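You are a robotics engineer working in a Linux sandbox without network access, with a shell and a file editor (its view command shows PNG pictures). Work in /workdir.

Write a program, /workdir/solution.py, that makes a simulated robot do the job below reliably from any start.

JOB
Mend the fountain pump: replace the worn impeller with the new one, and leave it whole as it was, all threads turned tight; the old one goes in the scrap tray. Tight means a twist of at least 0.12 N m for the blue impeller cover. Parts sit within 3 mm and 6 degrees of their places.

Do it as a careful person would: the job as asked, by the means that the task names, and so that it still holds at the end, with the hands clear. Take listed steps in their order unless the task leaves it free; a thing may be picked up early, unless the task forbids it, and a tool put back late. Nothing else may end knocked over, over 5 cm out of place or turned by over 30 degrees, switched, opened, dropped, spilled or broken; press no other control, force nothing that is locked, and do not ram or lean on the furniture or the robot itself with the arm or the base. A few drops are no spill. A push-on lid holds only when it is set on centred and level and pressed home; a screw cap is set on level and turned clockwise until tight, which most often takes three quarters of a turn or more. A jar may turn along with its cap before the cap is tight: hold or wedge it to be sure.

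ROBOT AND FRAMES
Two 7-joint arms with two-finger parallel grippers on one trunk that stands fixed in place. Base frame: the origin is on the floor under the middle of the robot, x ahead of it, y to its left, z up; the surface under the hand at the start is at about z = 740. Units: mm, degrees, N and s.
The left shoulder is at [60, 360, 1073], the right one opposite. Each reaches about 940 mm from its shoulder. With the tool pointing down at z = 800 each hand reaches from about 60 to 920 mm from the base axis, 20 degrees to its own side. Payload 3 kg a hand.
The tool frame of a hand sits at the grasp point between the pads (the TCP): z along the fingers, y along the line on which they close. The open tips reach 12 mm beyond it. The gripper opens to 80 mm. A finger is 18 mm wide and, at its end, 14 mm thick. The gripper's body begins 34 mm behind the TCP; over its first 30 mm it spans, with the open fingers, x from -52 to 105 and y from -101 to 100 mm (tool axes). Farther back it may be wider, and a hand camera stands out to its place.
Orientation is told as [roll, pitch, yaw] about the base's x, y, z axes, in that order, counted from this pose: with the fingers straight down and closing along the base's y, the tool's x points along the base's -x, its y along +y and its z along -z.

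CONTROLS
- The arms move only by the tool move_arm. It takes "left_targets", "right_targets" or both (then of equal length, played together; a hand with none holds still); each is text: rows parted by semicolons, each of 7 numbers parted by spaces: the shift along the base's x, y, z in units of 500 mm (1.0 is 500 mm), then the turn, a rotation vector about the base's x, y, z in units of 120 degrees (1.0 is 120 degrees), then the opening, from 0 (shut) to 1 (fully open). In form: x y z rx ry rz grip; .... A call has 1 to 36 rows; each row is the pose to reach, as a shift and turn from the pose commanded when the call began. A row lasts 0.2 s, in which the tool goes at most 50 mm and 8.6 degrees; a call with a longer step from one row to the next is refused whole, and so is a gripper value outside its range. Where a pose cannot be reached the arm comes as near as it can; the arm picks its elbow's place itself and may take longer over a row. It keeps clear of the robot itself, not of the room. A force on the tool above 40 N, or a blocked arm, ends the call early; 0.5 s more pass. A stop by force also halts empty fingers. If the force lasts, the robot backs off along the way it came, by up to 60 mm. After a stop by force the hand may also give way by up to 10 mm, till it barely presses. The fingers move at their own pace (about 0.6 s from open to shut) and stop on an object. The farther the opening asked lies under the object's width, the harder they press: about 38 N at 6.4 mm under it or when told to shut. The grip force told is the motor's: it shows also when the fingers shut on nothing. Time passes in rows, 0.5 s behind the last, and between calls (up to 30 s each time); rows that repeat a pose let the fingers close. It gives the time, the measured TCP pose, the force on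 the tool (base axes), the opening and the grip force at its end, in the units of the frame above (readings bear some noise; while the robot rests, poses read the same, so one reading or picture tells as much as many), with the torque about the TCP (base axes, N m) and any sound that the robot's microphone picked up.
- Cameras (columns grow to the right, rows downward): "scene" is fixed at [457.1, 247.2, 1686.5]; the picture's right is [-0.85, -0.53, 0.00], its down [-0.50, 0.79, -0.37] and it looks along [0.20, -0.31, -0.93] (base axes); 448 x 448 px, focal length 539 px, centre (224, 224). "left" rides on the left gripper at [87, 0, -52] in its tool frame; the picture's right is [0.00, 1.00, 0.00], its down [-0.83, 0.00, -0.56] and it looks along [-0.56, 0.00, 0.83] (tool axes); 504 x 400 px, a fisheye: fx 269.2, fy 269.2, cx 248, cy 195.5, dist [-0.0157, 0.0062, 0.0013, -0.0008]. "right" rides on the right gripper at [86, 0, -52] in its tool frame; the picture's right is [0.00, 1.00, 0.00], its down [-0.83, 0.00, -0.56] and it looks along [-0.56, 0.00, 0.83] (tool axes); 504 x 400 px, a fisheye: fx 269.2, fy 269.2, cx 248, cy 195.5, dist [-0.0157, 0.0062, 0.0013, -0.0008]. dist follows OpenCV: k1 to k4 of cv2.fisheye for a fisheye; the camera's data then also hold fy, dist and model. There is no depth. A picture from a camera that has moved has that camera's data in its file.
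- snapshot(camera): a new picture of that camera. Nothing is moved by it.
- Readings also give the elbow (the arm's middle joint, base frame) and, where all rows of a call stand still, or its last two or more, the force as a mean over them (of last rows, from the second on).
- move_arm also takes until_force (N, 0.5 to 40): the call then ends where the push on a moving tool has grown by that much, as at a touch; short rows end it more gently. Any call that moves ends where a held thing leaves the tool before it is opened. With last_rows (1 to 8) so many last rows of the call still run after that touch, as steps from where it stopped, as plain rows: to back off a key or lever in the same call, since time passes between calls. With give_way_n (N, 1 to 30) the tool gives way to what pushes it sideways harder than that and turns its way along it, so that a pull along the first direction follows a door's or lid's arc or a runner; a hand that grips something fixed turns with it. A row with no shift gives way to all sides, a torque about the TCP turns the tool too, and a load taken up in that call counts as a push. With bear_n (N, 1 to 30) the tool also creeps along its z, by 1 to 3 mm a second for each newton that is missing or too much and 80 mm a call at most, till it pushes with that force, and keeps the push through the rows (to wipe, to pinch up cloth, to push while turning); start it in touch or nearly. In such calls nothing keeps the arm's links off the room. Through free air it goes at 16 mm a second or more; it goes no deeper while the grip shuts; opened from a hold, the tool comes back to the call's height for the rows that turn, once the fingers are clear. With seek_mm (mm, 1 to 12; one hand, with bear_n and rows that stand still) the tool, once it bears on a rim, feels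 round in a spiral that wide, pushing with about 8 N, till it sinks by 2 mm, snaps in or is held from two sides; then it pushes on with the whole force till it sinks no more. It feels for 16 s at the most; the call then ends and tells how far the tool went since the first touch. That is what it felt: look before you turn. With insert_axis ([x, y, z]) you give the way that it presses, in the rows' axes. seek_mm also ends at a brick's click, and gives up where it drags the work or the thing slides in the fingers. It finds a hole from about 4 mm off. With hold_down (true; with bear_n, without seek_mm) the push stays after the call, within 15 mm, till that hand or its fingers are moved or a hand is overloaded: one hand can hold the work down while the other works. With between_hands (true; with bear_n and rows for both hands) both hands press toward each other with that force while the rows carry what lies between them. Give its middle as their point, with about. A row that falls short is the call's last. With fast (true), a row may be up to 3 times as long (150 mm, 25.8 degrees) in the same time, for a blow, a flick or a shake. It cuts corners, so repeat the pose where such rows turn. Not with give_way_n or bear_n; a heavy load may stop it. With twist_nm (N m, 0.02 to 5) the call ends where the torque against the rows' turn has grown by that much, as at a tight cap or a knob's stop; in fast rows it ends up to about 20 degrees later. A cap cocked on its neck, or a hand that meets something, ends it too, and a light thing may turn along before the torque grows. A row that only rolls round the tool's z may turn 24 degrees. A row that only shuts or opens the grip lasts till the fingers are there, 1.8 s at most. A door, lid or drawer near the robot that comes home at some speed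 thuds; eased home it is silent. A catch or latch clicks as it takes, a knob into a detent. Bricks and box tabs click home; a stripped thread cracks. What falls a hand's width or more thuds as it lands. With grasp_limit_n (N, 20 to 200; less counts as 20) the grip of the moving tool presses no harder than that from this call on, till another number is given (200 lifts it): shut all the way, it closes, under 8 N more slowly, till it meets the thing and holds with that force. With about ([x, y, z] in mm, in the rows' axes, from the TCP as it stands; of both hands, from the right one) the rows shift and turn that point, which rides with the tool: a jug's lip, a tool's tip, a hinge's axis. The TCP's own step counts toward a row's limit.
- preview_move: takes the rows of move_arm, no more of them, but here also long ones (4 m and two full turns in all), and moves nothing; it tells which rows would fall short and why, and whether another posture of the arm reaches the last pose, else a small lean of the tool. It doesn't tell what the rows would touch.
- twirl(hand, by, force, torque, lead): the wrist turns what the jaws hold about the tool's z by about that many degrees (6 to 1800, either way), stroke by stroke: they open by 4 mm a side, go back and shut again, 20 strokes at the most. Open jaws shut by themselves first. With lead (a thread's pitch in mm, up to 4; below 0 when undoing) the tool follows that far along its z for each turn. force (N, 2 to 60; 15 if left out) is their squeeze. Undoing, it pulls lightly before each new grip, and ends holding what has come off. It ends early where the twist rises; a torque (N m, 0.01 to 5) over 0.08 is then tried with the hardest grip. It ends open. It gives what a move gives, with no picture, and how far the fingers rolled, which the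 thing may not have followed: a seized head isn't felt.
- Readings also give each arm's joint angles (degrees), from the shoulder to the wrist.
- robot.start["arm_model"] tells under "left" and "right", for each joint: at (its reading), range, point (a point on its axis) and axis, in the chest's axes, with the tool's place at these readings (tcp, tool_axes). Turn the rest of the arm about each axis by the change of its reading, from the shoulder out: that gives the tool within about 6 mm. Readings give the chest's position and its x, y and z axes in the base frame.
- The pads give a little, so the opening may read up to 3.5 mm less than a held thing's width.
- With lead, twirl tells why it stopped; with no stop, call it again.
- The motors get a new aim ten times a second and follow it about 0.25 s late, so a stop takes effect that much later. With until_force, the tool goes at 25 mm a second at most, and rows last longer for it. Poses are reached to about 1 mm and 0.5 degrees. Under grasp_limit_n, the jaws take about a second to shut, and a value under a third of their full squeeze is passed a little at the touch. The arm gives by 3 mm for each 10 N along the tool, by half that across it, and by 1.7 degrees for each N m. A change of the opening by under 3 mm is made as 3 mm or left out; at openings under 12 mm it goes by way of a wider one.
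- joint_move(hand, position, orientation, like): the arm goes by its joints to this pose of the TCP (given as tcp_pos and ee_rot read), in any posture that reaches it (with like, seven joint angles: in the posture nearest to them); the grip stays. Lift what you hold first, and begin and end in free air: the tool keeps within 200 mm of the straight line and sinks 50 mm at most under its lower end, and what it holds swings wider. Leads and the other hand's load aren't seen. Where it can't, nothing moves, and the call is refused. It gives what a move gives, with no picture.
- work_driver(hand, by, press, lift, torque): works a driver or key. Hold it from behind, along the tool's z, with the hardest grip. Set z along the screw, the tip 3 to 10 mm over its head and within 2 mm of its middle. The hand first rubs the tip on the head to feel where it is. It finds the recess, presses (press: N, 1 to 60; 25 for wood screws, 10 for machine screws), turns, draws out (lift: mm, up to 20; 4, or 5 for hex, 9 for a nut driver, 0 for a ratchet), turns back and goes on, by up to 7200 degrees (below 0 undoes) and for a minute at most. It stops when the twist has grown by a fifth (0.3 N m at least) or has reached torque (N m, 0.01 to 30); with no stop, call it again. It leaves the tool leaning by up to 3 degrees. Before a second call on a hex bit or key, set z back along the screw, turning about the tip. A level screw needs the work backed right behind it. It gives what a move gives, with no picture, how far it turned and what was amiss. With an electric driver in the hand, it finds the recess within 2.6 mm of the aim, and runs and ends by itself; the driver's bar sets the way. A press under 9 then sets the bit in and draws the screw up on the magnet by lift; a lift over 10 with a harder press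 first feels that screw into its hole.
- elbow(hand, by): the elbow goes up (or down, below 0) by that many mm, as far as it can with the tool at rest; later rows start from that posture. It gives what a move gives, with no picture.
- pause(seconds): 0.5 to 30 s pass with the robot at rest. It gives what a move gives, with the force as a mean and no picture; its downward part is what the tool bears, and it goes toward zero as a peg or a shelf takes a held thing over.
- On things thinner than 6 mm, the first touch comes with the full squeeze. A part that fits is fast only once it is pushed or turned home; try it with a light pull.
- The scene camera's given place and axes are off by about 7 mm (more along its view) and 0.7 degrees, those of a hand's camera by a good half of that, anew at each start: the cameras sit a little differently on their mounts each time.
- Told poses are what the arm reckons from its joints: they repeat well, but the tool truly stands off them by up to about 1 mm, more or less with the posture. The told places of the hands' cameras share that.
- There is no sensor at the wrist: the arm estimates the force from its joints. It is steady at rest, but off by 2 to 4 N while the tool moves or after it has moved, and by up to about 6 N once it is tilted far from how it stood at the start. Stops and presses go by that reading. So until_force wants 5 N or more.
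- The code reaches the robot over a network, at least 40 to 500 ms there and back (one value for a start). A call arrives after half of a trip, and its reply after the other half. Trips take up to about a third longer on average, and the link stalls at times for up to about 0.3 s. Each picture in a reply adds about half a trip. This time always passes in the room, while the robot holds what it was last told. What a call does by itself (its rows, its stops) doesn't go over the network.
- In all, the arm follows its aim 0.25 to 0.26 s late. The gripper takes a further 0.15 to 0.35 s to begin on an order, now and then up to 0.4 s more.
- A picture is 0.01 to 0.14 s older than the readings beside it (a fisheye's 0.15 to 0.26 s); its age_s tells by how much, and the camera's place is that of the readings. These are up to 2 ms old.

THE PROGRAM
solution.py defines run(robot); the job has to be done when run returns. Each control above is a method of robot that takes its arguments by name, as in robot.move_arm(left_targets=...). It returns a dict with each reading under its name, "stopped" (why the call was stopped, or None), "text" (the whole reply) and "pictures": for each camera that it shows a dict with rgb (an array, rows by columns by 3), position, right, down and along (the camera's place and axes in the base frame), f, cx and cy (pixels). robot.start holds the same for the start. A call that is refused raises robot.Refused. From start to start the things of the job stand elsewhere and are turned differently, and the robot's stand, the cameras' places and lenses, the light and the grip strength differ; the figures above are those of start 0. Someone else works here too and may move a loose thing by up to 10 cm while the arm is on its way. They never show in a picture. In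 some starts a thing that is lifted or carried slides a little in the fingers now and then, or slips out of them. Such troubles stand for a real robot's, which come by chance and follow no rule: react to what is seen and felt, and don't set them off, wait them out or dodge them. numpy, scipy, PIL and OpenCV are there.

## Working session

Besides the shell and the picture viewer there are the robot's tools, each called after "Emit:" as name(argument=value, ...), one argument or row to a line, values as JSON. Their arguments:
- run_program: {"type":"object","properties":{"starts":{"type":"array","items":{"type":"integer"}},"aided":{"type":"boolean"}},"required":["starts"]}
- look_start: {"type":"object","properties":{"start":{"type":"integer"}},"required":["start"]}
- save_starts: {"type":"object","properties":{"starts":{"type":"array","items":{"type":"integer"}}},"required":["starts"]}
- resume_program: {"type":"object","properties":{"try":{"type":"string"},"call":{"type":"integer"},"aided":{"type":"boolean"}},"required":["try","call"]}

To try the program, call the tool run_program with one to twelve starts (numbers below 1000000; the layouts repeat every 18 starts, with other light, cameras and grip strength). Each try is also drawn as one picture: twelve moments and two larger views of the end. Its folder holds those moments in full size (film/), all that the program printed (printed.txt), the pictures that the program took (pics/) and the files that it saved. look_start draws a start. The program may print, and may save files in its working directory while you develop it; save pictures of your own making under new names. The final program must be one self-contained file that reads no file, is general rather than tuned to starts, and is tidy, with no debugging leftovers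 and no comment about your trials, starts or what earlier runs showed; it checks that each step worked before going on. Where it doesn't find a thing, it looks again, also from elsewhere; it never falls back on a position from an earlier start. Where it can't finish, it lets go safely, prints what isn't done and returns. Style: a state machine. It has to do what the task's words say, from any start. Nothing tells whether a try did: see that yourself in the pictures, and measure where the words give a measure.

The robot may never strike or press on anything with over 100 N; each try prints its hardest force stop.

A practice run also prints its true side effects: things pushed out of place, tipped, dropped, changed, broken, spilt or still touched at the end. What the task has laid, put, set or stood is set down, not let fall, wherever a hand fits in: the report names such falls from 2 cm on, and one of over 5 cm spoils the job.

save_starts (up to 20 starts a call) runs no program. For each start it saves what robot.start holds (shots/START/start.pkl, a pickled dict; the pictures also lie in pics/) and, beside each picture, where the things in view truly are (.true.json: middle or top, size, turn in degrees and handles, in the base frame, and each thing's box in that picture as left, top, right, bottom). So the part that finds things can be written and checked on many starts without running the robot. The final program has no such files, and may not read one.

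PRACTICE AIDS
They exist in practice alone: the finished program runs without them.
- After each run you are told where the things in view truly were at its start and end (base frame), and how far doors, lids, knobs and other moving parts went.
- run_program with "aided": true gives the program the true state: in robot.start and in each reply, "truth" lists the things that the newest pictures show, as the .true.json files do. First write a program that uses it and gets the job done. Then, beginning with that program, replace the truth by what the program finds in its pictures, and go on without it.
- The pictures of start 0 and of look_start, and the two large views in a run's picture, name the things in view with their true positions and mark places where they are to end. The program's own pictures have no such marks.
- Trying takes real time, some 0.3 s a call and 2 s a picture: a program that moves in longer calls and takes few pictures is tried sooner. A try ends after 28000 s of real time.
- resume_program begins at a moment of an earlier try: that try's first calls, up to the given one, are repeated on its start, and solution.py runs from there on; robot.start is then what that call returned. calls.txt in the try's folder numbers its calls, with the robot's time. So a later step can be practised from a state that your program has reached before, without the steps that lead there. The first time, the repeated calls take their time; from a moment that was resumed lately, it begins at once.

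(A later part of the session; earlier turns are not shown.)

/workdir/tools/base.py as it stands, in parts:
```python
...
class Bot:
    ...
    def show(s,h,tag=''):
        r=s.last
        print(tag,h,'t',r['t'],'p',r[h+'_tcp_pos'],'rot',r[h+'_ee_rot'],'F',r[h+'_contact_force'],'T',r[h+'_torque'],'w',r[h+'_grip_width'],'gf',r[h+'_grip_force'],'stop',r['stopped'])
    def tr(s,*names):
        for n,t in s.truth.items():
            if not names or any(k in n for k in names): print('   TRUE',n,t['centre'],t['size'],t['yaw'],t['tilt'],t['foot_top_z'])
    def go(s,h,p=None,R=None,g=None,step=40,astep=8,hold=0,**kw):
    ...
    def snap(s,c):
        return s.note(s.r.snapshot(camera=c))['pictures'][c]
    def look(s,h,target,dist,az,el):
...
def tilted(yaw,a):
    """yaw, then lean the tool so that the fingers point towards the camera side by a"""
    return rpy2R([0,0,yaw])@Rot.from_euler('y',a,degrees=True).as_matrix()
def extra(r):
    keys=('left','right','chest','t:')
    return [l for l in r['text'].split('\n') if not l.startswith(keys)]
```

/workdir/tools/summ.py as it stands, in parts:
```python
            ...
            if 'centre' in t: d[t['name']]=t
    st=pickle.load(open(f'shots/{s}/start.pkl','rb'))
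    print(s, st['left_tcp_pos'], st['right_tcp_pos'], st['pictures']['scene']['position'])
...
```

```bash
cd /workdir; cat runs/007_start0/printed.txt | cut -c1-190
```

```text
 right t 47.0 p [617.6, 27.8, 782.4] rot [-0.5, 73.0, -93.5] F [-2.6, -1.6, 2.2] T [0.26, 0.19, -0.04] w 80.0 gf 0.1 stop stopped in row 4 (right hand): the force on the tool passed its limi
[7.6, 51.5, 18.0, 101.5, 95.6, 52.5, 27.3]
 right t 49.0 p [618.6, 26.4, 783.7] rot [-0.9, 73.7, -94.0] F [-3.0, -3.3, 5.5] T [0.07, 0.07, -0.09] w 0.0 gf 23.0 stop None
   TRUE fountain pump [608.0, 92.0, 784.0] [113.0, 58.0, 88.0] -111.0 0 [740.0, 828.0]
at cover left t 53.6 p [625.6, 108.8, 835.0] rot [-1.2, 0.1, -128.0] F [-0.4, 0.6, 4.1] T [0.21, 0.08, -0.06] w 58.1 gf 0.5 stop stopped in row 10 (left hand): the force on the tool passed i
 right t 53.6 p [618.1, 27.0, 783.0] rot [-0.9, 73.6, -93.9] F [-3.8, -0.5, 4.0] T [0.17, 0.0, -0.12] w 0.0 gf 22.7 stop stopped in row 10 (left hand): the force on the tool passed its limit
grip left t 55.3 p [624.3, 110.8, 837.2] rot [-1.4, 0.0, -128.0] F [-4.9, 7.1, 10.1] T [0.3, 0.37, -0.06] w 11.5 gf 38.0 stop None
turn left t 56.3 p [623.7, 111.6, 836.9] rot [-0.6, -0.2, -125.0] F [-6.0, 7.8, 10.7] T [0.38, 0.56, -0.15] w 11.5 gf 38.1 stop None
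 right t 56.3 p [617.7, 26.2, 783.7] rot [-0.8, 73.6, -93.7] F [-3.4, -2.4, 6.3] T [-0.13, 0.13, -0.09] w 0.0 gf 22.7 stop None
turn left t 57.2 p [623.8, 111.8, 836.9] rot [-0.7, -0.1, -122.2] F [-7.1, 7.6, 12.1] T [0.47, 0.48, -0.05] w 11.5 gf 38.4 stop None
 right t 57.2 p [617.7, 26.2, 783.7] rot [-0.8, 73.6, -93.7] F [-3.3, -2.2, 6.2] T [-0.13, 0.14, -0.08] w 0.0 gf 22.7 stop None
turn left t 58.2 p [623.6, 111.9, 836.8] rot [-0.5, 0.1, -119.2] F [-6.3, 9.0, 11.2] T [0.41, 0.4, -0.14] w 11.5 gf 37.6 stop None
 right t 58.2 p [617.6, 26.2, 783.7] rot [-0.8, 73.6, -93.7] F [-3.9, -2.5, 6.4] T [-0.14, 0.12, -0.1] w 0.0 gf 22.7 stop None
turn left t 59.2 p [623.9, 111.7, 836.9] rot [-0.7, 0.1, -116.1] F [-6.3, 8.3, 10.8] T [0.47, 0.26, -0.14] w 11.5 gf 37.6 stop None
 right t 59.2 p [617.8, 26.1, 783.7] rot [-0.8, 73.6, -93.7] F [-3.5, -2.4, 6.3] T [-0.13, 0.13, -0.07] w 0.0 gf 22.4 stop None
turn left t 60.1 p [623.7, 111.6, 837.0] rot [-0.5, 0.2, -112.9] F [-5.9, 8.4, 11.3] T [0.43, 0.47, -0.17] w 11.5 gf 37.8 stop None
 right t 60.1 p [617.8, 26.1, 783.7] rot [-0.8, 73.6, -93.7] F [-3.6, -2.4, 6.2] T [-0.14, 0.13, -0.08] w 0.0 gf 22.8 stop None
turn left t 61.1 p [623.7, 111.7, 836.9] rot [-0.6, 0.2, -110.3] F [-6.0, 8.1, 10.8] T [0.38, 0.43, -0.15] w 11.5 gf 38.2 stop None
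 right t 61.1 p [617.8, 26.1, 783.6] rot [-0.8, 73.6, -93.7] F [-3.8, -2.6, 6.2] T [-0.13, 0.12, -0.1] w 0.0 gf 22.4 stop None
turn left t 62.1 p [624.3, 111.1, 837.3] rot [-0.4, 0.4, -106.8] F [-7.3, 6.6, 10.6] T [0.39, 0.43, -0.11] w 11.5 gf 38.1 stop None
 right t 62.1 p [618.0, 25.8, 783.6] rot [-0.8, 73.6, -93.8] F [-3.1, -2.3, 5.6] T [-0.12, 0.14, -0.07] w 0.0 gf 22.1 stop None
turn left t 64.2 p [624.7, 110.4, 837.0] rot [0.0, 0.1, -58.2] F [-5.2, 5.9, 9.5] T [0.08, 0.07, 0.01] w 11.4 gf 38.0 stop None
 right t 64.2 p [618.4, 25.7, 783.4] rot [-0.8, 73.6, -93.8] F [-2.9, -2.6, 5.3] T [-0.1, 0.12, -0.1] w 0.0 gf 22.8 stop None
['stops so far: 2, the hardest at 74 N']
   TRUE fountain pump [613.0, 92.0, 785.0] [113.0, 58.0, 88.0] -114.0 2 [740.0, 830.0]
   TRUE blue impeller cover [623.0, 112.0, 811.0] [48.0, 48.0, 24.0] -114.0 2 [798.0, 824.0]
   TRUE blue impeller cover [621.0, 113.0, 810.0] [48.0, 48.0, 24.0] -114.0 0 [798.0, 822.0]
grip left t 70.0 p [624.9, 109.8, 834.2] rot [0.0, -0.1, -128.2] F [-2.6, 2.3, 0.7] T [0.43, 0.12, -0.18] w 44.5 gf 37.5 stop None
turn left t 72.6 p [625.8, 109.4, 834.3] rot [1.0, -0.1, -57.9] F [1.7, 2.4, -1.3] T [0.2, -0.55, -0.19] w 44.3 gf 38.3 stop None
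 right t 72.6 p [618.4, 25.8, 783.1] rot [-0.9, 73.6, -93.9] F [-2.6, -2.0, 6.2] T [-0.12, 0.1, -0.21] w 0.0 gf 22.5 stop None
['stops so far: 2, the hardest at 74 N']
   TRUE fountain pump [614.0, 92.0, 785.0] [113.0, 58.0, 88.0] -113.0 2 [740.0, 830.0]
   TRUE blue impeller cover [624.0, 112.0, 812.0] [48.0, 48.0, 24.0] -44.0 2 [799.0, 825.0]
   TRUE blue impeller cover [622.0, 113.0, 811.0] [48.0, 48.0, 24.0] -45.0 0 [799.0, 823.0]
grip left t 76.8 p [625.6, 110.4, 833.7] rot [0.4, 0.0, -128.0] F [-0.2, 3.2, -1.7] T [0.18, -0.23, -0.05] w 45.1 gf 37.9 stop None
turn left t 79.4 p [626.4, 109.8, 834.1] rot [0.6, 0.1, -57.9] F [-0.5, 2.6, 0.0] T [0.13, -0.33, 0.08] w 45.1 gf 38.4 stop None
 right t 79.4 p [618.5, 25.9, 783.1] rot [-0.9, 73.6, -93.9] F [-1.4, -2.5, 5.6] T [-0.03, 0.14, -0.1] w 0.0 gf 22.4 stop None
['stops so far: 2, the hardest at 74 N']
   TRUE fountain pump [615.0, 92.0, 785.0] [113.0, 58.0, 88.0] -113.0 2 [740.0, 830.0]
   TRUE blue impeller cover [624.0, 112.0, 812.0] [48.0, 48.0, 24.0] 23.0 2 [799.0, 825.0]
   TRUE blue impeller cover [622.0, 113.0, 811.0] [48.0, 48.0, 24.0] 22.0 0 [799.0, 823.0]
grip left t 84.0 p [625.7, 110.4, 834.0] rot [0.3, 0.1, -127.9] F [-0.3, 3.1, -0.6] T [0.13, -0.23, -0.11] w 45.8 gf 38.0 stop None
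turn left t 86.7 p [626.0, 110.1, 834.3] rot [0.9, 0.0, -58.0] F [0.6, 4.0, 1.1] T [0.27, -0.3, -0.15] w 45.8 gf 37.7 stop None
 right t 86.7 p [618.2, 26.0, 783.1] rot [-0.9, 73.6, -93.9] F [-2.2, -2.1, 3.6] T [0.23, 0.06, -0.12] w 0.0 gf 22.6 stop None
['stops so far: 2, the hardest at 74 N']
   TRUE fountain pump [615.0, 92.0, 785.0] [113.0, 58.0, 88.0] -112.0 1 [740.0, 829.0]
   TRUE blue impeller cover [624.0, 112.0, 812.0] [48.0, 48.0, 24.0] 93.0 1 [800.0, 825.0]
   TRUE blue impeller cover [623.0, 113.0, 812.0] [48.0, 48.0, 24.0] 93.0 0 [800.0, 824.0]
grip left t 91.5 p [625.2, 109.6, 834.3] rot [0.5, 0.1, -128.0] F [-0.8, 2.3, -0.4] T [0.24, -0.23, -0.26] w 44.3 gf 37.6 stop None
turn left t 94.1 p [626.4, 108.9, 834.3] rot [0.9, 0.0, -58.0] F [0.9, 1.4, -0.2] T [0.21, -0.35, -0.01] w 44.3 gf 38.0 stop None
 right t 94.1 p [618.3, 26.1, 783.0] rot [-0.9, 73.6, -93.9] F [-3.4, -1.4, 4.2] T [0.02, 0.1, -0.03] w 0.0 gf 22.2 stop None
['stops so far: 2, the hardest at 74 N']
   TRUE fountain pump [616.0, 92.0, 784.0] [113.0, 58.0, 88.0] -112.0 0 [740.0, 828.0]
   TRUE blue impeller cover [624.0, 113.0, 813.0] [48.0, 48.0, 24.0] 167.0 0 [800.0, 825.0]
   TRUE blue impeller cover [624.0, 113.0, 813.0] [48.0, 48.0, 24.0] 167.0 0 [801.0, 825.0]
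grip left t 98.5 p [626.1, 110.5, 834.1] rot [0.4, -0.1, -127.7] F [1.2, 3.0, -0.7] T [-0.11, 0.11, 0.02] w 45.8 gf 38.3 stop None
turn left t 101.0 p [626.5, 110.4, 834.6] rot [0.5, 0.1, -58.0] F [0.6, 3.6, 0.3] T [0.04, 0.02, -0.16] w 45.8 gf 38.4 stop None
 right t 101.0 p [618.1, 26.4, 783.1] rot [-0.9, 73.6, -93.8] F [-3.8, -1.1, 4.4] T [0.03, 0.19, -0.18] w 0.0 gf 22.3 stop None
['stops so far: 2, the hardest at 74 N']
   TRUE fountain pump [616.0, 92.0, 784.0] [113.0, 58.0, 88.0] -112.0 0 [740.0, 828.0]
   TRUE blue impeller cover [624.0, 113.0, 813.0] [48.0, 48.0, 24.0] -122.0 0 [801.0, 825.0]
   TRUE blue impeller cover [624.0, 113.0, 813.0] [48.0, 48.0, 24.0] -122.0 0 [801.0, 825.0]
grip left t 106.0 p [625.2, 109.6, 833.3] rot [0.1, 0.0, -128.1] F [-0.1, 2.7, -1.4] T [-0.02, -0.1, -0.05] w 46.2 gf 37.9 stop None
turn left t 108.5 p [625.5, 109.2, 833.4] rot [1.0, 0.0, -57.8] F [1.6, 0.8, -0.5] T [0.37, -0.21, 0.02] w 46.2 gf 37.4 stop None
 right t 108.5 p [618.1, 26.1, 783.0] rot [-0.9, 73.6, -93.9] F [-4.0, -2.2, 4.5] T [0.08, 0.22, -0.17] w 0.0 gf 22.4 stop None
['stops so far: 2, the hardest at 74 N']
   TRUE fountain pump [615.0, 91.0, 784.0] [113.0, 58.0, 88.0] -110.0 0 [740.0, 828.0]
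   TRUE blue impeller cover [623.0, 113.0, 814.0] [48.0, 48.0, 24.0] -49.0 0 [802.0, 826.0]
   TRUE blue impeller cover [623.0, 112.0, 814.0] [48.0, 48.0, 24.0] -49.0 0 [802.0, 826.0]
grip left t 113.0 p [625.2, 109.8, 833.3] rot [0.4, 0.0, -127.9] F [0.3, 2.0, -1.0] T [0.15, -0.1, 0.28] w 46.1 gf 37.8 stop None
turn left t 115.5 p [625.7, 109.5, 833.6] rot [1.0, 0.0, -57.7] F [2.2, 1.8, -1.7] T [0.32, -0.22, -0.2] w 46.1 gf 38.0 stop None
 right t 115.5 p [618.1, 25.9, 783.1] rot [-0.8, 73.6, -93.8] F [-3.0, -2.7, 3.7] T [0.09, 0.14, -0.12] w 0.0 gf 22.3 stop None
['stops so far: 2, the hardest at 74 N']
   TRUE fountain pump [616.0, 91.0, 784.0] [113.0, 58.0, 88.0] -110.0 1 [740.0, 829.0]
   TRUE blue impeller cover [624.0, 112.0, 815.0] [48.0, 48.0, 24.0] 21.0 1 [802.0, 827.0]
   TRUE blue impeller cover [623.0, 113.0, 814.0] [48.0, 48.0, 24.0] 21.0 0 [802.0, 826.0]
grip left t 119.9 p [625.4, 109.7, 833.7] rot [0.6, 0.2, -127.9] F [-1.2, 3.3, -0.8] T [-0.04, -0.17, -0.04] w 46.2 gf 38.2 stop None
turn left t 122.5 p [625.7, 109.5, 833.9] rot [0.4, 0.3, -57.6] F [0.6, 3.0, -0.3] T [0.17, -0.15, 0.03] w 46.2 gf 37.9 stop None
 right t 122.5 p [618.0, 26.3, 783.1] rot [-0.9, 73.6, -93.8] F [-4.2, -1.4, 4.4] T [0.13, 0.19, -0.13] w 0.0 gf 22.7 stop None
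['stops so far: 2, the hardest at 74 N']
   TRUE fountain pump [616.0, 91.0, 784.0] [113.0, 58.0, 88.0] -110.0 0 [740.0, 828.0]
   TRUE blue impeller cover [623.0, 112.0, 815.0] [48.0, 48.0, 24.0] 90.0 2 [803.0, 828.0]
   TRUE blue impeller cover [623.0, 112.0, 815.0] [48.0, 48.0, 24.0] 90.0 0 [803.0, 827.0]
```

```bash
cd /workdir; cat > tools/cam.py <<'E'
import numpy as np, cv2, json, pickle
from PIL import Image
def load(png):
    d=json.load(open(png[:-4]+'.json')); d={k:(np.array(v) if isinstance(v,list) else v) for k,v in d.items()}
    d['rgb']=np.array(Image.open(png).convert('RGB')); return d
def project(c,P):
    q=np.asarray(P,float)-c['position']
    x,y,z=q@c['right'],q@c['down'],q@c['along']
    if c.get('model')=='fisheye':
        r=np.hypot(x,y)+1e-9; t=np.arctan2(r,z); k=c['dist']; t2=t*t
        td=t*(1+t2*(k[0]+t2*(k[1]+t2*(k[2]+t2*k[3]))))
        td=np.where(t<1.4,td,9)
        return np.stack([c['cx']+c['f']*td*x/r,c['cy']+c['fy']*td*y/r],-1)
    z=np.maximum(z,1e-3)
    return np.stack([c['cx']+c['f']*x/z,c['cy']+c['f']*y/z],-1)
def ray(c,uv):
    uv=np.asarray(uv,float); x=(uv[...,0]-c['cx'])/c['f']; y=(uv[...,1]-c['cy'])/c.get('fy',c['f'])
    if c.get('model')=='fisheye':
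        td=np.hypot(x,y)+1e-9; t=td.copy(); k=c['dist']
        for _ in range(6):
            t2=t*t; t=td/(1+t2*(k[0]+t2*(k[1]+t2*(k[2]+t2*k[3]))))
        x,y,z=x/td*np.sin(t),y/td*np.sin(t),np.cos(t)
    else: z=np.ones_like(x)
    d=x[...,None]*c['right']+y[...,None]*c['down']+z[...,None]*c['along']
    return d/np.linalg.norm(d,axis=-1,keepdims=True)
def hit(c,uv,z):
    d=ray(c,uv); return c['position']+d*((z-c['position'][2])/d[...,2])[...,None]
def ortho(c,z,x0,x1,y0,y1,res):
    X,Y=np.meshgrid(np.arange(x1,x0,-res),np.arange(y1,y0,-res),indexing='ij')
    uv=project(c,np.stack([X,Y,np.full(X.shape,z)],-1)).astype(np.float32)
    return cv2.remap(c['rgb'],uv[...,0],uv[...,1],cv2.INTER_LINEAR)
E
python3 - <<'E'
import sys; sys.path.insert(0,'tools')
from cam import *
ims=[]
for s in [0,2,3,5,7,9,12,13,15]:
    st=pickle.load(open(f'shots/{s}/start.pkl','rb'))
    sc,l,r=[ortho(st['pictures'][c],740,150,1150,-700,700,2.2) for c in('scene','left','right')]
    o=np.where((np.arange(l.shape[1])<l.shape[1]/2)[None,:,None],l,r)
    o=np.where(o.sum(2,keepdims=True)<10,sc,o).copy()
    for x in range(200,1150,100):
        cv2.line(o,(0,int((1150-x)/2.2)),(12,int((1150-x)/2.2)),(255,255,0)); cv2.putText(o,str(x),(14,int((1150-x)/2.2)+4),0,.35,(255,255,0))
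    for y in range(-600,700,200):
        cv2.putText(o,str(y),(int((700-y)/2.2)-10,o.shape[0]-4),0,.35,(255,255,0))
    cv2.putText(o,str(s),(60,20),0,.7,(0,255,0))
    ims.append(o)
Image.fromarray(np.vstack([np.hstack(ims[i:i+3]) for i in(0,3,6)])).save('view/a.png')
E
```

```text
(no output)
```

View /workdir/view/a.png

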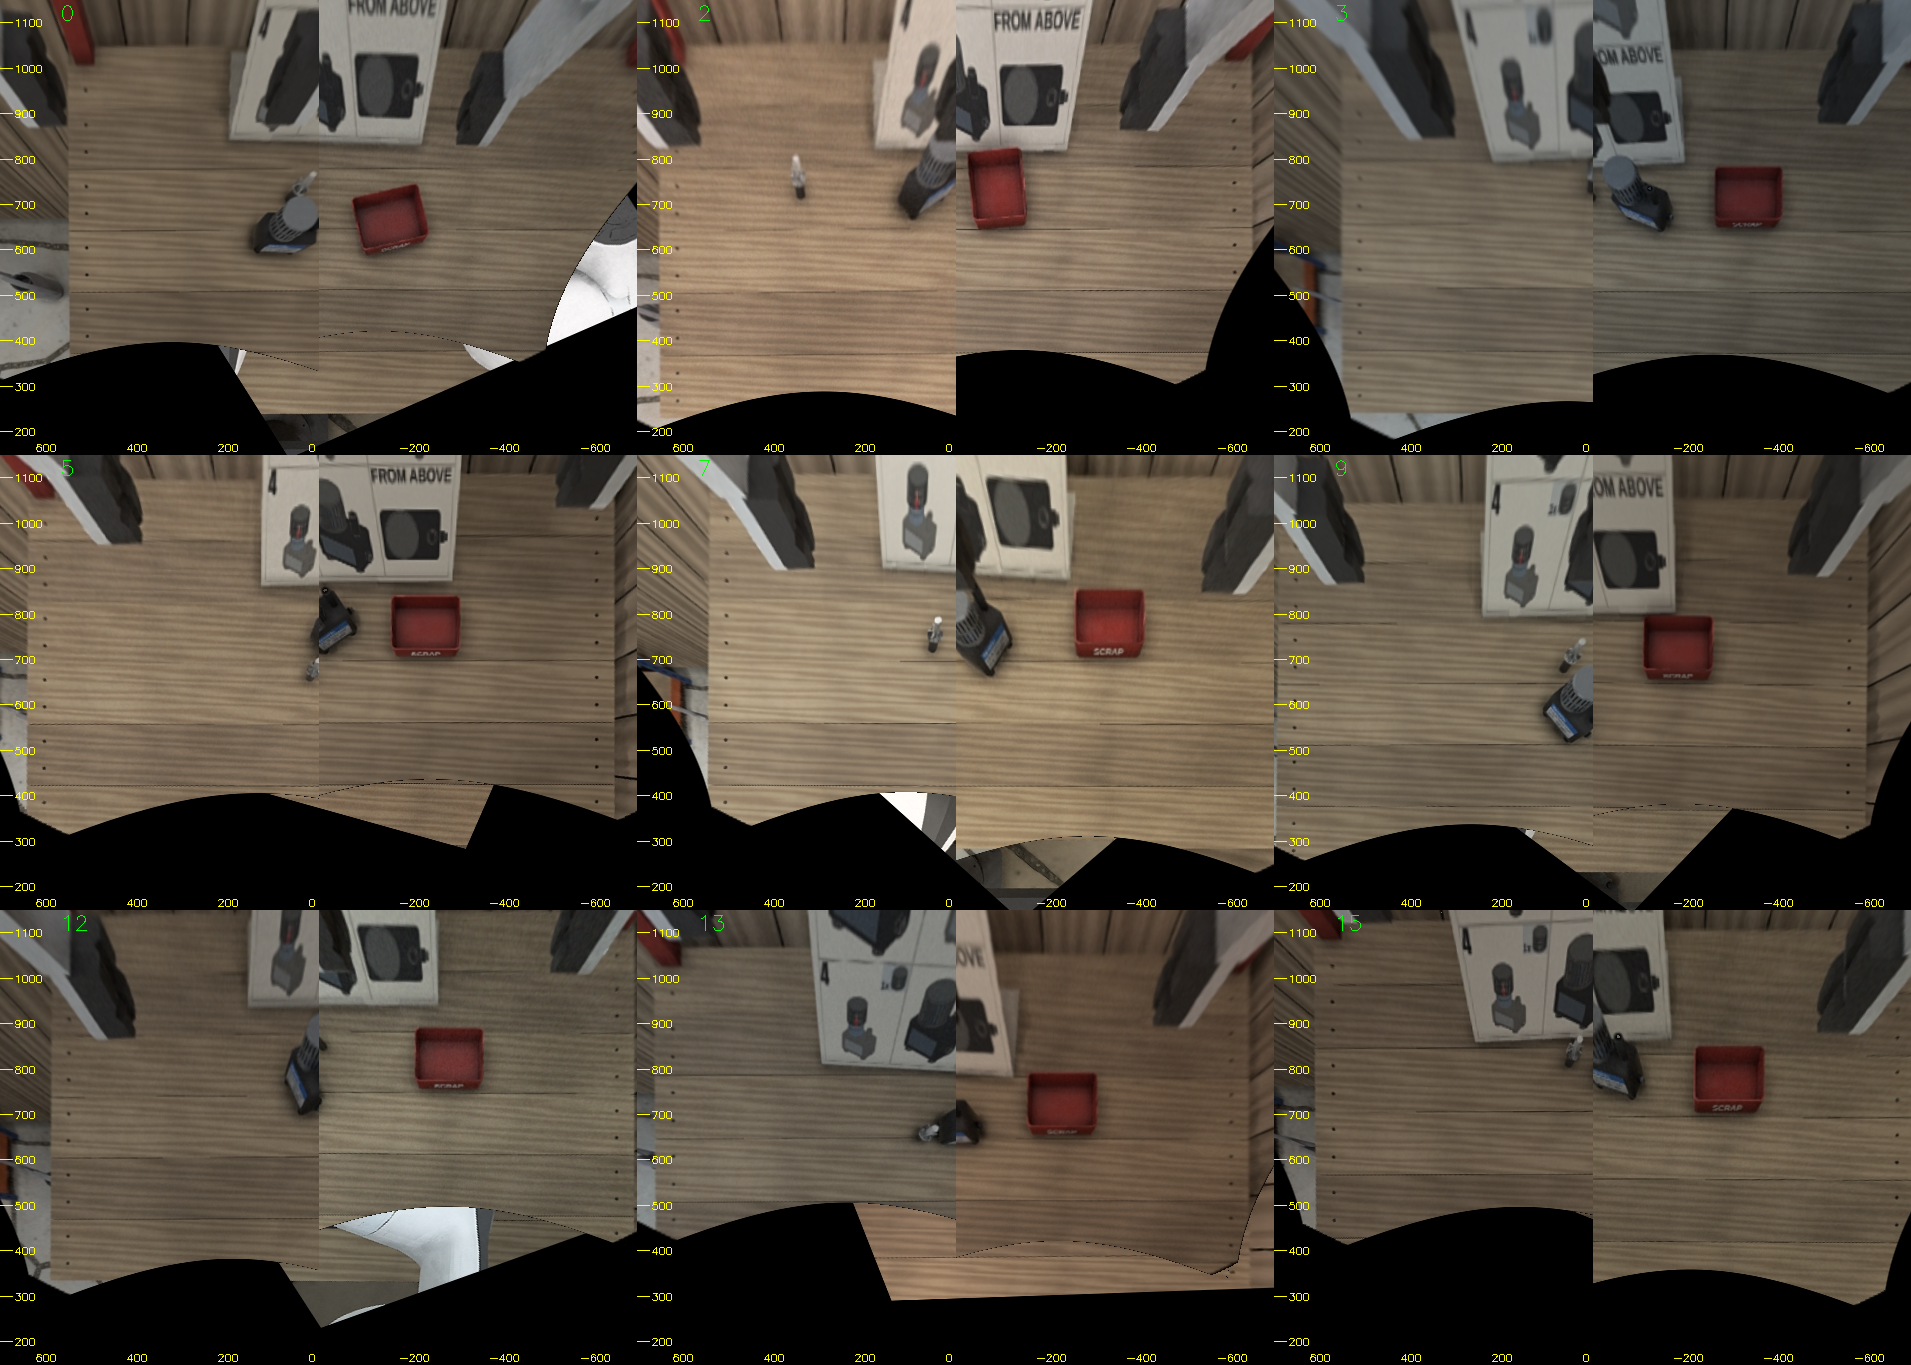

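```bash
cd /workdir; cat tools/base.py > solution.py; cat >> solution.py <<'E'
def run(robot):
    b=Bot(robot); T=b.truth; h='left'
    C=np.array(T['grey strainer cage']['centre'])*[1,1,0]; yaw=T['fountain pump']['yaw']
    b.go('right',[480,-250,950],[0,0,-60])
    b.go(h,C+[0,0,900],[0,0,yaw],hold=1); b.snap(h)
    b.go(h,C+[0,0,826],step=15,hold=1)
    b.go(h,g=0); b.go(h,C+[0,0,840],step=5); b.show(h,'lift')
    W=np.array([480,40,0.]); yaw=-90
    b.go(h,W+[0,0,840],[0,0,yaw],step=15); b.go(h,W+[0,0,825.5],step=3); b.show(h,'set'); b.go(h,g=1)
    b.go(h,W+[0,0,900]); b.snap(h); b.tr('pump','cage')
    u=np.array([0,-1.,0]); R=tilted(yaw,76); P=W+[0,0,777]+u*57
    b.go('right',P-R[:,2]*60+[0,0,60],R,hold=1); b.show('right'); b.snap('right')
    b.go('right',P-R[:,2]*50,hold=1); b.snap('right')
    b.go('right',P,step=10,until_force=10); b.show('right'); print(b.last['right_joint angles'])
    b.go('right',g=0); b.show('right'); b.snap('right'); b.snap(h); b.snap('scene'); b.tr('pump','cage')
    b.go(h,W+[0,0,826],step=15,hold=1); b.show(h); b.show('right')
    b.go(h,g=0); r=b.go(h,W+[0,0,850],step=2); b.show(h,'pull'); print(extra(r)); b.snap('right'); b.tr('pump','cage')
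    b.go(h,W+[0,0,875],step=10)
    b.go(h,[420,220,875]); b.go(h,[420,220,776],step=20); b.go(h,[420,220,760],step=3,until_force=6); b.show(h,'down')
    b.go(h,g=1); b.go(h,[420,220,880]); b.snap(h)
    b.go(h,W+[0,0,880],hold=1); b.snap(h); b.snap('right'); b.tr('pump','cover')
    b.go(h,W+[0,0,814],[0,0,yaw-35],step=10,g=0.72,until_force=10); b.snap(h); b.show(h,'at cover'); b.show('right')
    z=814
    for s in range(11):
        b.go(h,g=0); b.show(h,'grip')
        if s==0:
            for k in range(1,8):
                r=b.go(h,R=[0,0,yaw-35+k*3],hold=1); b.show(h,'turn'); b.show('right')
        z+=3*70/360
        r=b.go(h,W+[0,0,z],R=[0,0,yaw+35],hold=1); b.show(h,'turn'); b.show('right'); print(extra(r))
        if s>=4:
            b.go(h,W+[0,0,z+3],hold=2); b.show(h,'pull'); b.snap('right'); b.tr('cover')
            if b.last['left_contact_force'][2]>-3.5: break
            b.go(h,W+[0,0,z])
        b.go(h,g=0.72)
        b.go(h,R=[0,0,yaw-35],astep=20); b.snap('right'); b.tr('cover')
    b.snap('scene')
E
```

```text
(no output)
```

Emit:
run_program(
  starts=[0],
  aided=true,
)

```text
start 0: the program ran to its end; ended at 114 s after 92 calls; force stops 0; side effects: fp body is still touched; fp cover is still touched; picture: runs/008_start0/film.png
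truly, at the start (base frame, mm): fountain pump middle [624.0, 87.0, 784.0], turned -93.0 degrees; new impeller middle [717.0, 59.0, 773.0], turned -88.0 degrees; blue impeller cover middle [625.0, 109.0, 810.0], turned -93.0 degrees; grey strainer cage middle [625.0, 109.0, 819.0], turned -93.0 degrees; scrap tray top [655.0, -156.0, 744.0], turned -77.0 degrees; scrap tray middle [655.0, -156.0, 757.0], turned -77.0 degrees; leaflet middle [938.0, -19.0, 873.0], turned -91.0 degrees
truly, at the end (base frame, mm): fountain pump middle [479.0, 18.0, 784.0], turned -90.0 degrees; new impeller middle [717.0, 59.0, 773.0], turned -88.0 degrees; blue impeller cover middle [479.0, 40.0, 818.0], turned 111.0 degrees; grey strainer cage middle [420.0, 221.0, 761.0], turned -90.0 degrees; worn impeller middle [479.0, 41.0, 799.0], turned -90.0 degrees; scrap tray top [655.0, -156.0, 744.0], turned -77.0 degrees; scrap tray middle [655.0, -156.0, 757.0], turned -77.0 degrees
-0.1] w 47.4 gf 37.8 stop None
 right t 86.0 p [480.3, -27.0, 779.3] rot [0.0, 75.6, -90.0] F [-2.3, -2.3, 3.6] T [-0.28, -0.01, 0.05] w 57.9 gf 37.7 stop None
[]
pull left t 87.1 p [479.9, 40.3, 818.0] rot [0.0, 0.1, -55.1] F [0.7, -0.9, -7.4] T [0.17, -0.14, -0.03] w 47.4 gf 37.8 stop None
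   TRUE blue impeller cover [479.0, 41.0, 814.0] [48.0, 48.0, 24.0] -100.0 0 [802.0, 826.0]
   TRUE blue impeller cover [479.0, 40.0, 813.0] [48.0, 48.0, 24.0] -100.0 0 [801.0, 825.0]
grip left t 92.3 p [479.0, 40.4, 817.2] rot [-0.2, -0.1, -124.9] F [-1.7, 0.7, 1.5] T [0.11, 0.03, -0.08] w 47.2 gf 37.9 stop None
turn left t 94.9 p [479.9, 40.2, 818.1] rot [-0.2, -0.1, -55.1] F [-0.8, 0.2, 2.0] T [0.1, 0.13, 0.11] w 47.2 gf 37.5 stop None
 right t 94.9 p [480.3, -27.0, 779.2] rot [-0.2, 75.6, -90.2] F [-3.8, -1.5, 4.9] T [0.37, -0.14, 0.02] w 57.9 gf 38.0 stop None
[]
pull left t 96.0 p [479.9, 40.4, 818.6] rot [0.0, 0.1, -55.1] F [1.6, -0.5, -6.4] T [0.18, 0.02, 0.11] w 47.2 gf 38.3 stop None
   TRUE blue impeller cover [479.0, 41.0, 814.0] [48.0, 48.0, 24.0] -30.0 0 [802.0, 827.0]
   TRUE blue impeller cover [479.0, 40.0, 814.0] [48.0, 48.0, 24.0] -30.0 0 [802.0, 826.0]
grip left t 101.0 p [479.3, 40.3, 818.0] rot [-0.2, -0.1, -125.2] F [0.0, 0.2, -1.8] T [0.0, 0.06, -0.08] w 47.0 gf 37.9 stop None
turn left t 103.6 p [479.5, 40.3, 818.8] rot [-0.2, -0.1, -55.1] F [0.2, -1.0, -1.8] T [0.06, -0.2, 0.02] w 47.0 gf 37.6 stop None
 right t 103.6 p [480.2, -26.9, 779.2] rot [0.0, 75.6, -90.1] F [-2.6, -1.2, 2.1] T [-0.05, 0.22, -0.05] w 57.9 gf 38.2 stop None
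[]
pull left t 104.7 p [479.7, 40.4, 819.3] rot [-0.1, 0.0, -55.2] F [0.5, -0.9, -7.6] T [0.08, -0.21, 0.02] w 47.0 gf 38.0 stop None
   TRUE blue impeller cover [479.0, 41.0, 815.0] [48.0, 48.0, 24.0] 40.0 0 [803.0, 827.0]
   TRUE blue impeller cover [479.0, 40.0, 814.0] [48.0, 48.0, 24.0] 40.0 0 [802.0, 826.0]
grip left t 109.9 p [479.1, 40.0, 818.8] rot [-0.2, 0.1, -124.9] F [-0.4, -0.1, -1.1] T [0.17, 0.24, -0.04] w 46.7 gf 38.1 stop None
turn left t 112.5 p [479.5, 39.9, 819.2] rot [0.1, 0.0, -54.9] F [0.8, -1.4, -1.1] T [0.12, 0.06, 0.09] w 46.7 gf 37.2 stop None
 right t 112.5 p [480.3, -27.0, 779.3] rot [-0.3, 75.5, -90.3] F [-4.6, -1.8, 3.9] T [0.26, -0.03, -0.01] w 57.9 gf 37.9 stop None
[]
pull left t 113.6 p [479.7, 39.9, 822.4] rot [0.1, 0.0, -55.0] F [1.6, -0.5, -1.9] T [0.13, 0.17, 0.02] w 46.7 gf 38.0 stop None
   TRUE blue impeller cover [479.0, 40.0, 818.0] [48.0, 48.0, 24.0] 111.0 0 [806.0, 830.0]
```

```bash
cd /workdir; cat runs/008_start0/printed.txt | cut -c1-170 | sed 's/stop None//'
```

```text
lift left t 10.2 p [625.1, 108.9, 840.3] rot [0.0, 0.0, -93.0] F [-0.1, -0.3, -7.5] T [0.09, -0.05, -0.07] w 57.8 gf 38.2 
set left t 14.5 p [480.3, 39.9, 825.8] rot [-0.2, -0.1, -90.0] F [0.0, -0.6, -5.7] T [0.13, -0.03, 0.0] w 57.8 gf 37.6 
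   TRUE fountain pump [480.0, 18.0, 784.0] [113.0, 58.0, 88.0] -90.0 0 [740.0, 828.0]
   TRUE grey strainer cage [480.0, 41.0, 819.0] [58.0, 58.0, 42.0] -90.0 0 [798.0, 840.0]
 right t 19.5 p [479.8, -75.7, 851.8] rot [-0.2, 75.9, -90.2] F [-2.1, -0.5, 4.9] T [-0.05, 0.01, 0.01] w 80.0 gf 0.0 
 right t 23.5 p [480.4, -26.7, 779.5] rot [-0.2, 75.7, -90.1] F [-3.4, -0.7, 6.7] T [-0.09, 0.14, -0.14] w 80.0 gf 0.0 stop stopped in row 5 (right hand): the force on th
[15.0, 38.8, 5.9, 128.1, 105.3, 68.2, 12.2]
 right t 25.2 p [480.5, -26.8, 779.8] rot [-0.9, 75.9, -90.9] F [-2.3, -0.5, 5.1] T [0.25, -0.05, -0.12] w 57.9 gf 37.9 
   TRUE fountain pump [480.0, 18.0, 784.0] [113.0, 58.0, 88.0] -90.0 0 [740.0, 828.0]
   TRUE grey strainer cage [480.0, 41.0, 819.0] [58.0, 58.0, 42.0] -90.0 0 [798.0, 840.0]
 left t 27.2 p [479.7, 39.6, 826.0] rot [-0.2, -0.1, -90.0] F [0.4, -0.1, -1.0] T [0.19, 0.06, -0.01] w 79.8 gf 0.1 
 right t 27.2 p [480.7, -27.0, 779.8] rot [-0.6, 75.9, -90.7] F [-0.9, -0.3, 4.1] T [0.3, 0.19, -0.3] w 57.9 gf 37.6 
pull left t 31.9 p [480.0, 40.1, 850.0] rot [-0.2, -0.2, -90.0] F [0.4, 0.1, -0.9] T [0.02, 0.24, -0.11] w 57.9 gf 38.1 
['heard: pop']
   TRUE fountain pump [479.0, 19.0, 784.0] [113.0, 58.0, 88.0] -90.0 0 [740.0, 828.0]
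   TRUE grey strainer cage [480.0, 41.0, 843.0] [58.0, 58.0, 42.0] -90.0 4 [820.0, 866.0]
down left t 39.2 p [420.6, 220.0, 769.5] rot [-0.2, -0.1, -90.0] F [0.8, -0.5, -0.5] T [0.17, -0.01, -0.05] w 57.9 gf 38.2 stop stopped in row 4 (left hand): the force on
   TRUE fountain pump [479.0, 18.0, 784.0] [113.0, 58.0, 88.0] -90.0 0 [740.0, 828.0]
   TRUE blue impeller cover [479.0, 41.0, 810.0] [48.0, 48.0, 24.0] -90.0 0 [798.0, 822.0]
at cover left t 47.0 p [479.4, 39.8, 814.6] rot [-0.3, -0.1, -125.0] F [0.5, -1.0, -0.1] T [0.15, 0.1, 0.1] w 57.9 gf 0.1 
 right t 47.0 p [480.3, -27.1, 779.5] rot [-0.1, 75.6, -90.0] F [-0.8, -0.6, 1.2] T [0.03, 0.19, 0.05] w 57.9 gf 38.1 
grip left t 48.8 p [479.3, 40.1, 814.7] rot [-0.1, -0.1, -124.9] F [0.9, 0.1, 1.3] T [0.1, 0.12, 0.16] w 46.7 gf 38.2 
turn left t 49.7 p [479.2, 40.1, 814.7] rot [-0.1, -0.1, -122.6] F [-2.6, -0.9, 2.7] T [0.04, 0.01, -0.05] w 46.7 gf 37.8 
 right t 49.7 p [480.4, -27.1, 779.4] rot [-0.2, 75.7, -90.0] F [-1.0, -1.4, 4.6] T [0.43, 0.18, 0.32] w 57.9 gf 38.1 
turn left t 50.7 p [479.2, 40.1, 814.7] rot [-0.1, -0.2, -119.4] F [-2.5, -0.9, 1.9] T [0.19, 0.07, -0.17] w 46.7 gf 37.5 
 right t 50.7 p [480.4, -27.1, 779.4] rot [-0.3, 75.7, -90.1] F [-0.9, -2.2, 5.0] T [0.16, 0.16, 0.27] w 57.9 gf 37.4 
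turn left t 51.6 p [479.2, 40.1, 814.8] rot [-0.1, -0.2, -116.3] F [-3.3, -1.3, 2.3] T [0.02, 0.02, -0.12] w 46.7 gf 37.6 
 right t 51.6 p [480.3, -27.1, 779.4] rot [-0.3, 75.7, -90.1] F [-1.0, -2.1, 5.1] T [0.4, 0.23, 0.25] w 57.9 gf 38.3 
turn left t 52.6 p [479.1, 40.2, 814.8] rot [-0.1, -0.2, -113.4] F [0.4, -0.7, -0.4] T [-0.03, 0.04, -0.06] w 46.7 gf 38.3 
 right t 52.6 p [480.3, -27.0, 779.3] rot [-0.1, 75.7, -89.9] F [-1.6, -2.4, 4.6] T [-0.41, 0.18, 0.09] w 57.9 gf 37.5 
turn left t 53.6 p [479.3, 40.2, 814.8] rot [0.0, 0.0, -110.2] F [0.5, -1.0, -0.5] T [0.03, 0.03, -0.06] w 46.7 gf 37.5 
 right t 53.6 p [480.4, -27.0, 779.4] rot [0.1, 75.7, -89.8] F [-2.1, -1.7, 4.4] T [-0.15, 0.13, 0.0] w 57.9 gf 38.0 
turn left t 54.5 p [479.2, 40.2, 814.8] rot [-0.1, 0.0, -107.4] F [0.0, 0.1, 0.7] T [0.23, 0.18, -0.12] w 46.7 gf 37.4 
 right t 54.5 p [480.2, -26.9, 779.3] rot [-0.1, 75.7, -90.0] F [-2.6, -1.8, 6.0] T [-0.32, 0.08, 0.03] w 57.9 gf 38.2 
turn left t 55.5 p [479.2, 40.2, 814.8] rot [-0.1, 0.0, -104.2] F [-1.4, 0.9, 1.9] T [0.17, 0.04, -0.02] w 46.7 gf 37.9 
 right t 55.5 p [480.2, -26.9, 779.3] rot [-0.1, 75.6, -90.0] F [-2.1, -1.3, 4.1] T [0.26, 0.23, 0.19] w 57.9 gf 38.5 
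turn left t 57.7 p [479.7, 40.2, 815.2] rot [-0.2, -0.2, -54.9] F [0.8, -1.6, -1.1] T [0.18, -0.03, -0.04] w 46.7 gf 37.9 
 right t 57.7 p [480.2, -26.9, 779.3] rot [-0.1, 75.7, -90.0] F [-4.0, 0.1, 2.7] T [0.03, 0.11, -0.16] w 57.9 gf 37.8 
[]
   TRUE blue impeller cover [479.0, 41.0, 811.0] [48.0, 48.0, 24.0] -20.0 0 [799.0, 823.0]
grip left t 61.8 p [479.3, 40.4, 814.6] rot [-0.1, 0.3, -125.1] F [-0.6, -0.9, -0.1] T [0.15, 0.14, -0.15] w 46.7 gf 37.9 
turn left t 64.3 p [479.8, 40.4, 815.3] rot [-0.2, 0.1, -54.8] F [-0.8, 0.4, -0.8] T [0.09, 0.02, -0.01] w 46.7 gf 37.4 
 right t 64.3 p [480.2, -27.1, 779.3] rot [-0.2, 75.7, -90.2] F [-3.2, -0.7, 7.1] T [-0.76, 0.04, 0.02] w 57.9 gf 37.4 
[]
   TRUE blue impeller cover [479.0, 41.0, 811.0] [48.0, 48.0, 24.0] 50.0 0 [799.0, 823.0]
grip left t 68.6 p [479.8, 40.8, 815.6] rot [-0.2, -0.1, -125.1] F [-0.5, 1.4, -0.3] T [0.13, 0.17, 0.01] w 47.0 gf 37.4 
turn left t 71.2 p [479.7, 40.7, 816.1] rot [-0.2, 0.0, -54.9] F [-1.6, 2.2, 0.8] T [0.1, 0.12, -0.02] w 47.0 gf 38.4 
 right t 71.2 p [480.4, -27.2, 779.3] rot [-0.2, 75.6, -90.3] F [-2.7, -4.5, 4.7] T [-0.24, -0.04, -0.3] w 57.9 gf 37.7 
[]
   TRUE blue impeller cover [479.0, 40.0, 812.0] [48.0, 48.0, 24.0] 120.0 0 [800.0, 824.0]
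grip left t 76.5 p [479.6, 40.5, 816.3] rot [0.0, 0.0, -125.1] F [-2.3, 0.6, 0.5] T [0.1, -0.26, 0.01] w 47.2 gf 38.5 
turn left t 79.1 p [479.4, 40.6, 816.7] rot [-0.1, -0.1, -54.9] F [-1.0, -0.5, -1.6] T [-0.04, -0.04, 0.01] w 47.2 gf 37.9 
 right t 79.1 p [480.3, -27.1, 779.3] rot [-0.2, 75.6, -90.3] F [-2.4, 0.0, 3.4] T [0.06, 0.02, -0.14] w 57.9 gf 37.9 
[]
   TRUE blue impeller cover [479.0, 40.0, 813.0] [48.0, 48.0, 24.0] -170.0 0 [801.0, 825.0]
grip left t 83.4 p [479.1, 40.4, 816.6] rot [-0.2, -0.2, -125.0] F [-0.3, 1.4, -0.8] T [0.12, 0.17, -0.06] w 47.4 gf 38.0 
turn left t 86.0 p [479.7, 40.1, 817.2] rot [-0.1, -0.1, -55.1] F [0.8, -0.4, -0.4] T [0.06, -0.13, -0.1] w 47.4 gf 37.8 
 right t 86.0 p [480.3, -27.0, 779.3] rot [0.0, 75.6, -90.0] F [-2.3, -2.3, 3.6] T [-0.28, -0.01, 0.05] w 57.9 gf 37.7 
[]
pull left t 87.1 p [479.9, 40.3, 818.0] rot [0.0, 0.1, -55.1] F [0.7, -0.9, -7.4] T [0.17, -0.14, -0.03] w 47.4 gf 37.8 
   TRUE blue impeller cover [479.0, 41.0, 814.0] [48.0, 48.0, 24.0] -100.0 0 [802.0, 826.0]
   TRUE blue impeller cover [479.0, 40.0, 813.0] [48.0, 48.0, 24.0] -100.0 0 [801.0, 825.0]
grip left t 92.3 p [479.0, 40.4, 817.2] rot [-0.2, -0.1, -124.9] F [-1.7, 0.7, 1.5] T [0.11, 0.03, -0.08] w 47.2 gf 37.9 
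turn left t 94.9 p [479.9, 40.2, 818.1] rot [-0.2, -0.1, -55.1] F [-0.8, 0.2, 2.0] T [0.1, 0.13, 0.11] w 47.2 gf 37.5 
 right t 94.9 p [480.3, -27.0, 779.2] rot [-0.2, 75.6, -90.2] F [-3.8, -1.5, 4.9] T [0.37, -0.14, 0.02] w 57.9 gf 38.0 
[]
pull left t 96.0 p [479.9, 40.4, 818.6] rot [0.0, 0.1, -55.1] F [1.6, -0.5, -6.4] T [0.18, 0.02, 0.11] w 47.2 gf 38.3 
   TRUE blue impeller cover [479.0, 41.0, 814.0] [48.0, 48.0, 24.0] -30.0 0 [802.0, 827.0]
   TRUE blue impeller cover [479.0, 40.0, 814.0] [48.0, 48.0, 24.0] -30.0 0 [802.0, 826.0]
grip left t 101.0 p [479.3, 40.3, 818.0] rot [-0.2, -0.1, -125.2] F [0.0, 0.2, -1.8] T [0.0, 0.06, -0.08] w 47.0 gf 37.9 
turn left t 103.6 p [479.5, 40.3, 818.8] rot [-0.2, -0.1, -55.1] F [0.2, -1.0, -1.8] T [0.06, -0.2, 0.02] w 47.0 gf 37.6 
 right t 103.6 p [480.2, -26.9, 779.2] rot [0.0, 75.6, -90.1] F [-2.6, -1.2, 2.1] T [-0.05, 0.22, -0.05] w 57.9 gf 38.2 
[]
pull left t 104.7 p [479.7, 40.4, 819.3] rot [-0.1, 0.0, -55.2] F [0.5, -0.9, -7.6] T [0.08, -0.21, 0.02] w 47.0 gf 38.0 
   TRUE blue impeller cover [479.0, 41.0, 815.0] [48.0, 48.0, 24.0] 40.0 0 [803.0, 827.0]
   TRUE blue impeller cover [479.0, 40.0, 814.0] [48.0, 48.0, 24.0] 40.0 0 [802.0, 826.0]
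grip left t 109.9 p [479.1, 40.0, 818.8] rot [-0.2, 0.1, -124.9] F [-0.4, -0.1, -1.1] T [0.17, 0.24, -0.04] w 46.7 gf 38.1 
turn left t 112.5 p [479.5, 39.9, 819.2] rot [0.1, 0.0, -54.9] F [0.8, -1.4, -1.1] T [0.12, 0.06, 0.09] w 46.7 gf 37.2 
 right t 112.5 p [480.3, -27.0, 779.3] rot [-0.3, 75.5, -90.3] F [-4.6, -1.8, 3.9] T [0.26, -0.03, -0.01] w 57.9 gf 37.9 
[]
pull left t 113.6 p [479.7, 39.9, 822.4] rot [0.1, 0.0, -55.0] F [1.6, -0.5, -1.9] T [0.13, 0.17, 0.02] w 46.7 gf 38.0 
   TRUE blue impeller cover [479.0, 40.0, 818.0] [48.0, 48.0, 24.0] 111.0 0 [806.0, 830.0]
```

```bash
cd /workdir; cat tools/base.py > solution.py; cat >> solution.py <<'E'
def run(robot):
    b=Bot(robot); T=b.truth; h='right'
    for a in (0,45,60,66,72,76,82):
        R=tilted(-90,a)
        b.go(h,[480,-20,830],R,hold=1); b.show(h,'a=%d'%a)
        b.go(h,[480,-20,735],step=5,until_force=12); b.show(h,'  hit')
        b.go(h,b.p[h]+[0,0,50])
    b.go(h,[480,-20,800],tilted(-90,76),hold=1)
    for p,R in(([400,-60,830],[0,-45,0]),):
        b.go('left',[330,100,900],[0,-30,-20]); b.snap('left')
    b.go('left',[480,200,1000],[0,0,0])
    b.go(h,[480,-22,790],tilted(-90,72),hold=1)
    h='left'
    b.go(h,[480,40,900],[0,0,-90]); b.go(h,[480,40,827],step=5,until_force=10); b.show(h); b.show('right')
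    for s in(1,-1):
        b.go(h,R=[0,0,-90],astep=8)
        for k in range(30,80,4):
            r=b.go(h,R=[0,0,-90+s*k],hold=1); b.show(h,k); b.show('right')
            if r['stopped'] or np.linalg.norm(r['left_contact_force'])>6: break
    b.snap('scene')
E
```

```text
(no output)
```

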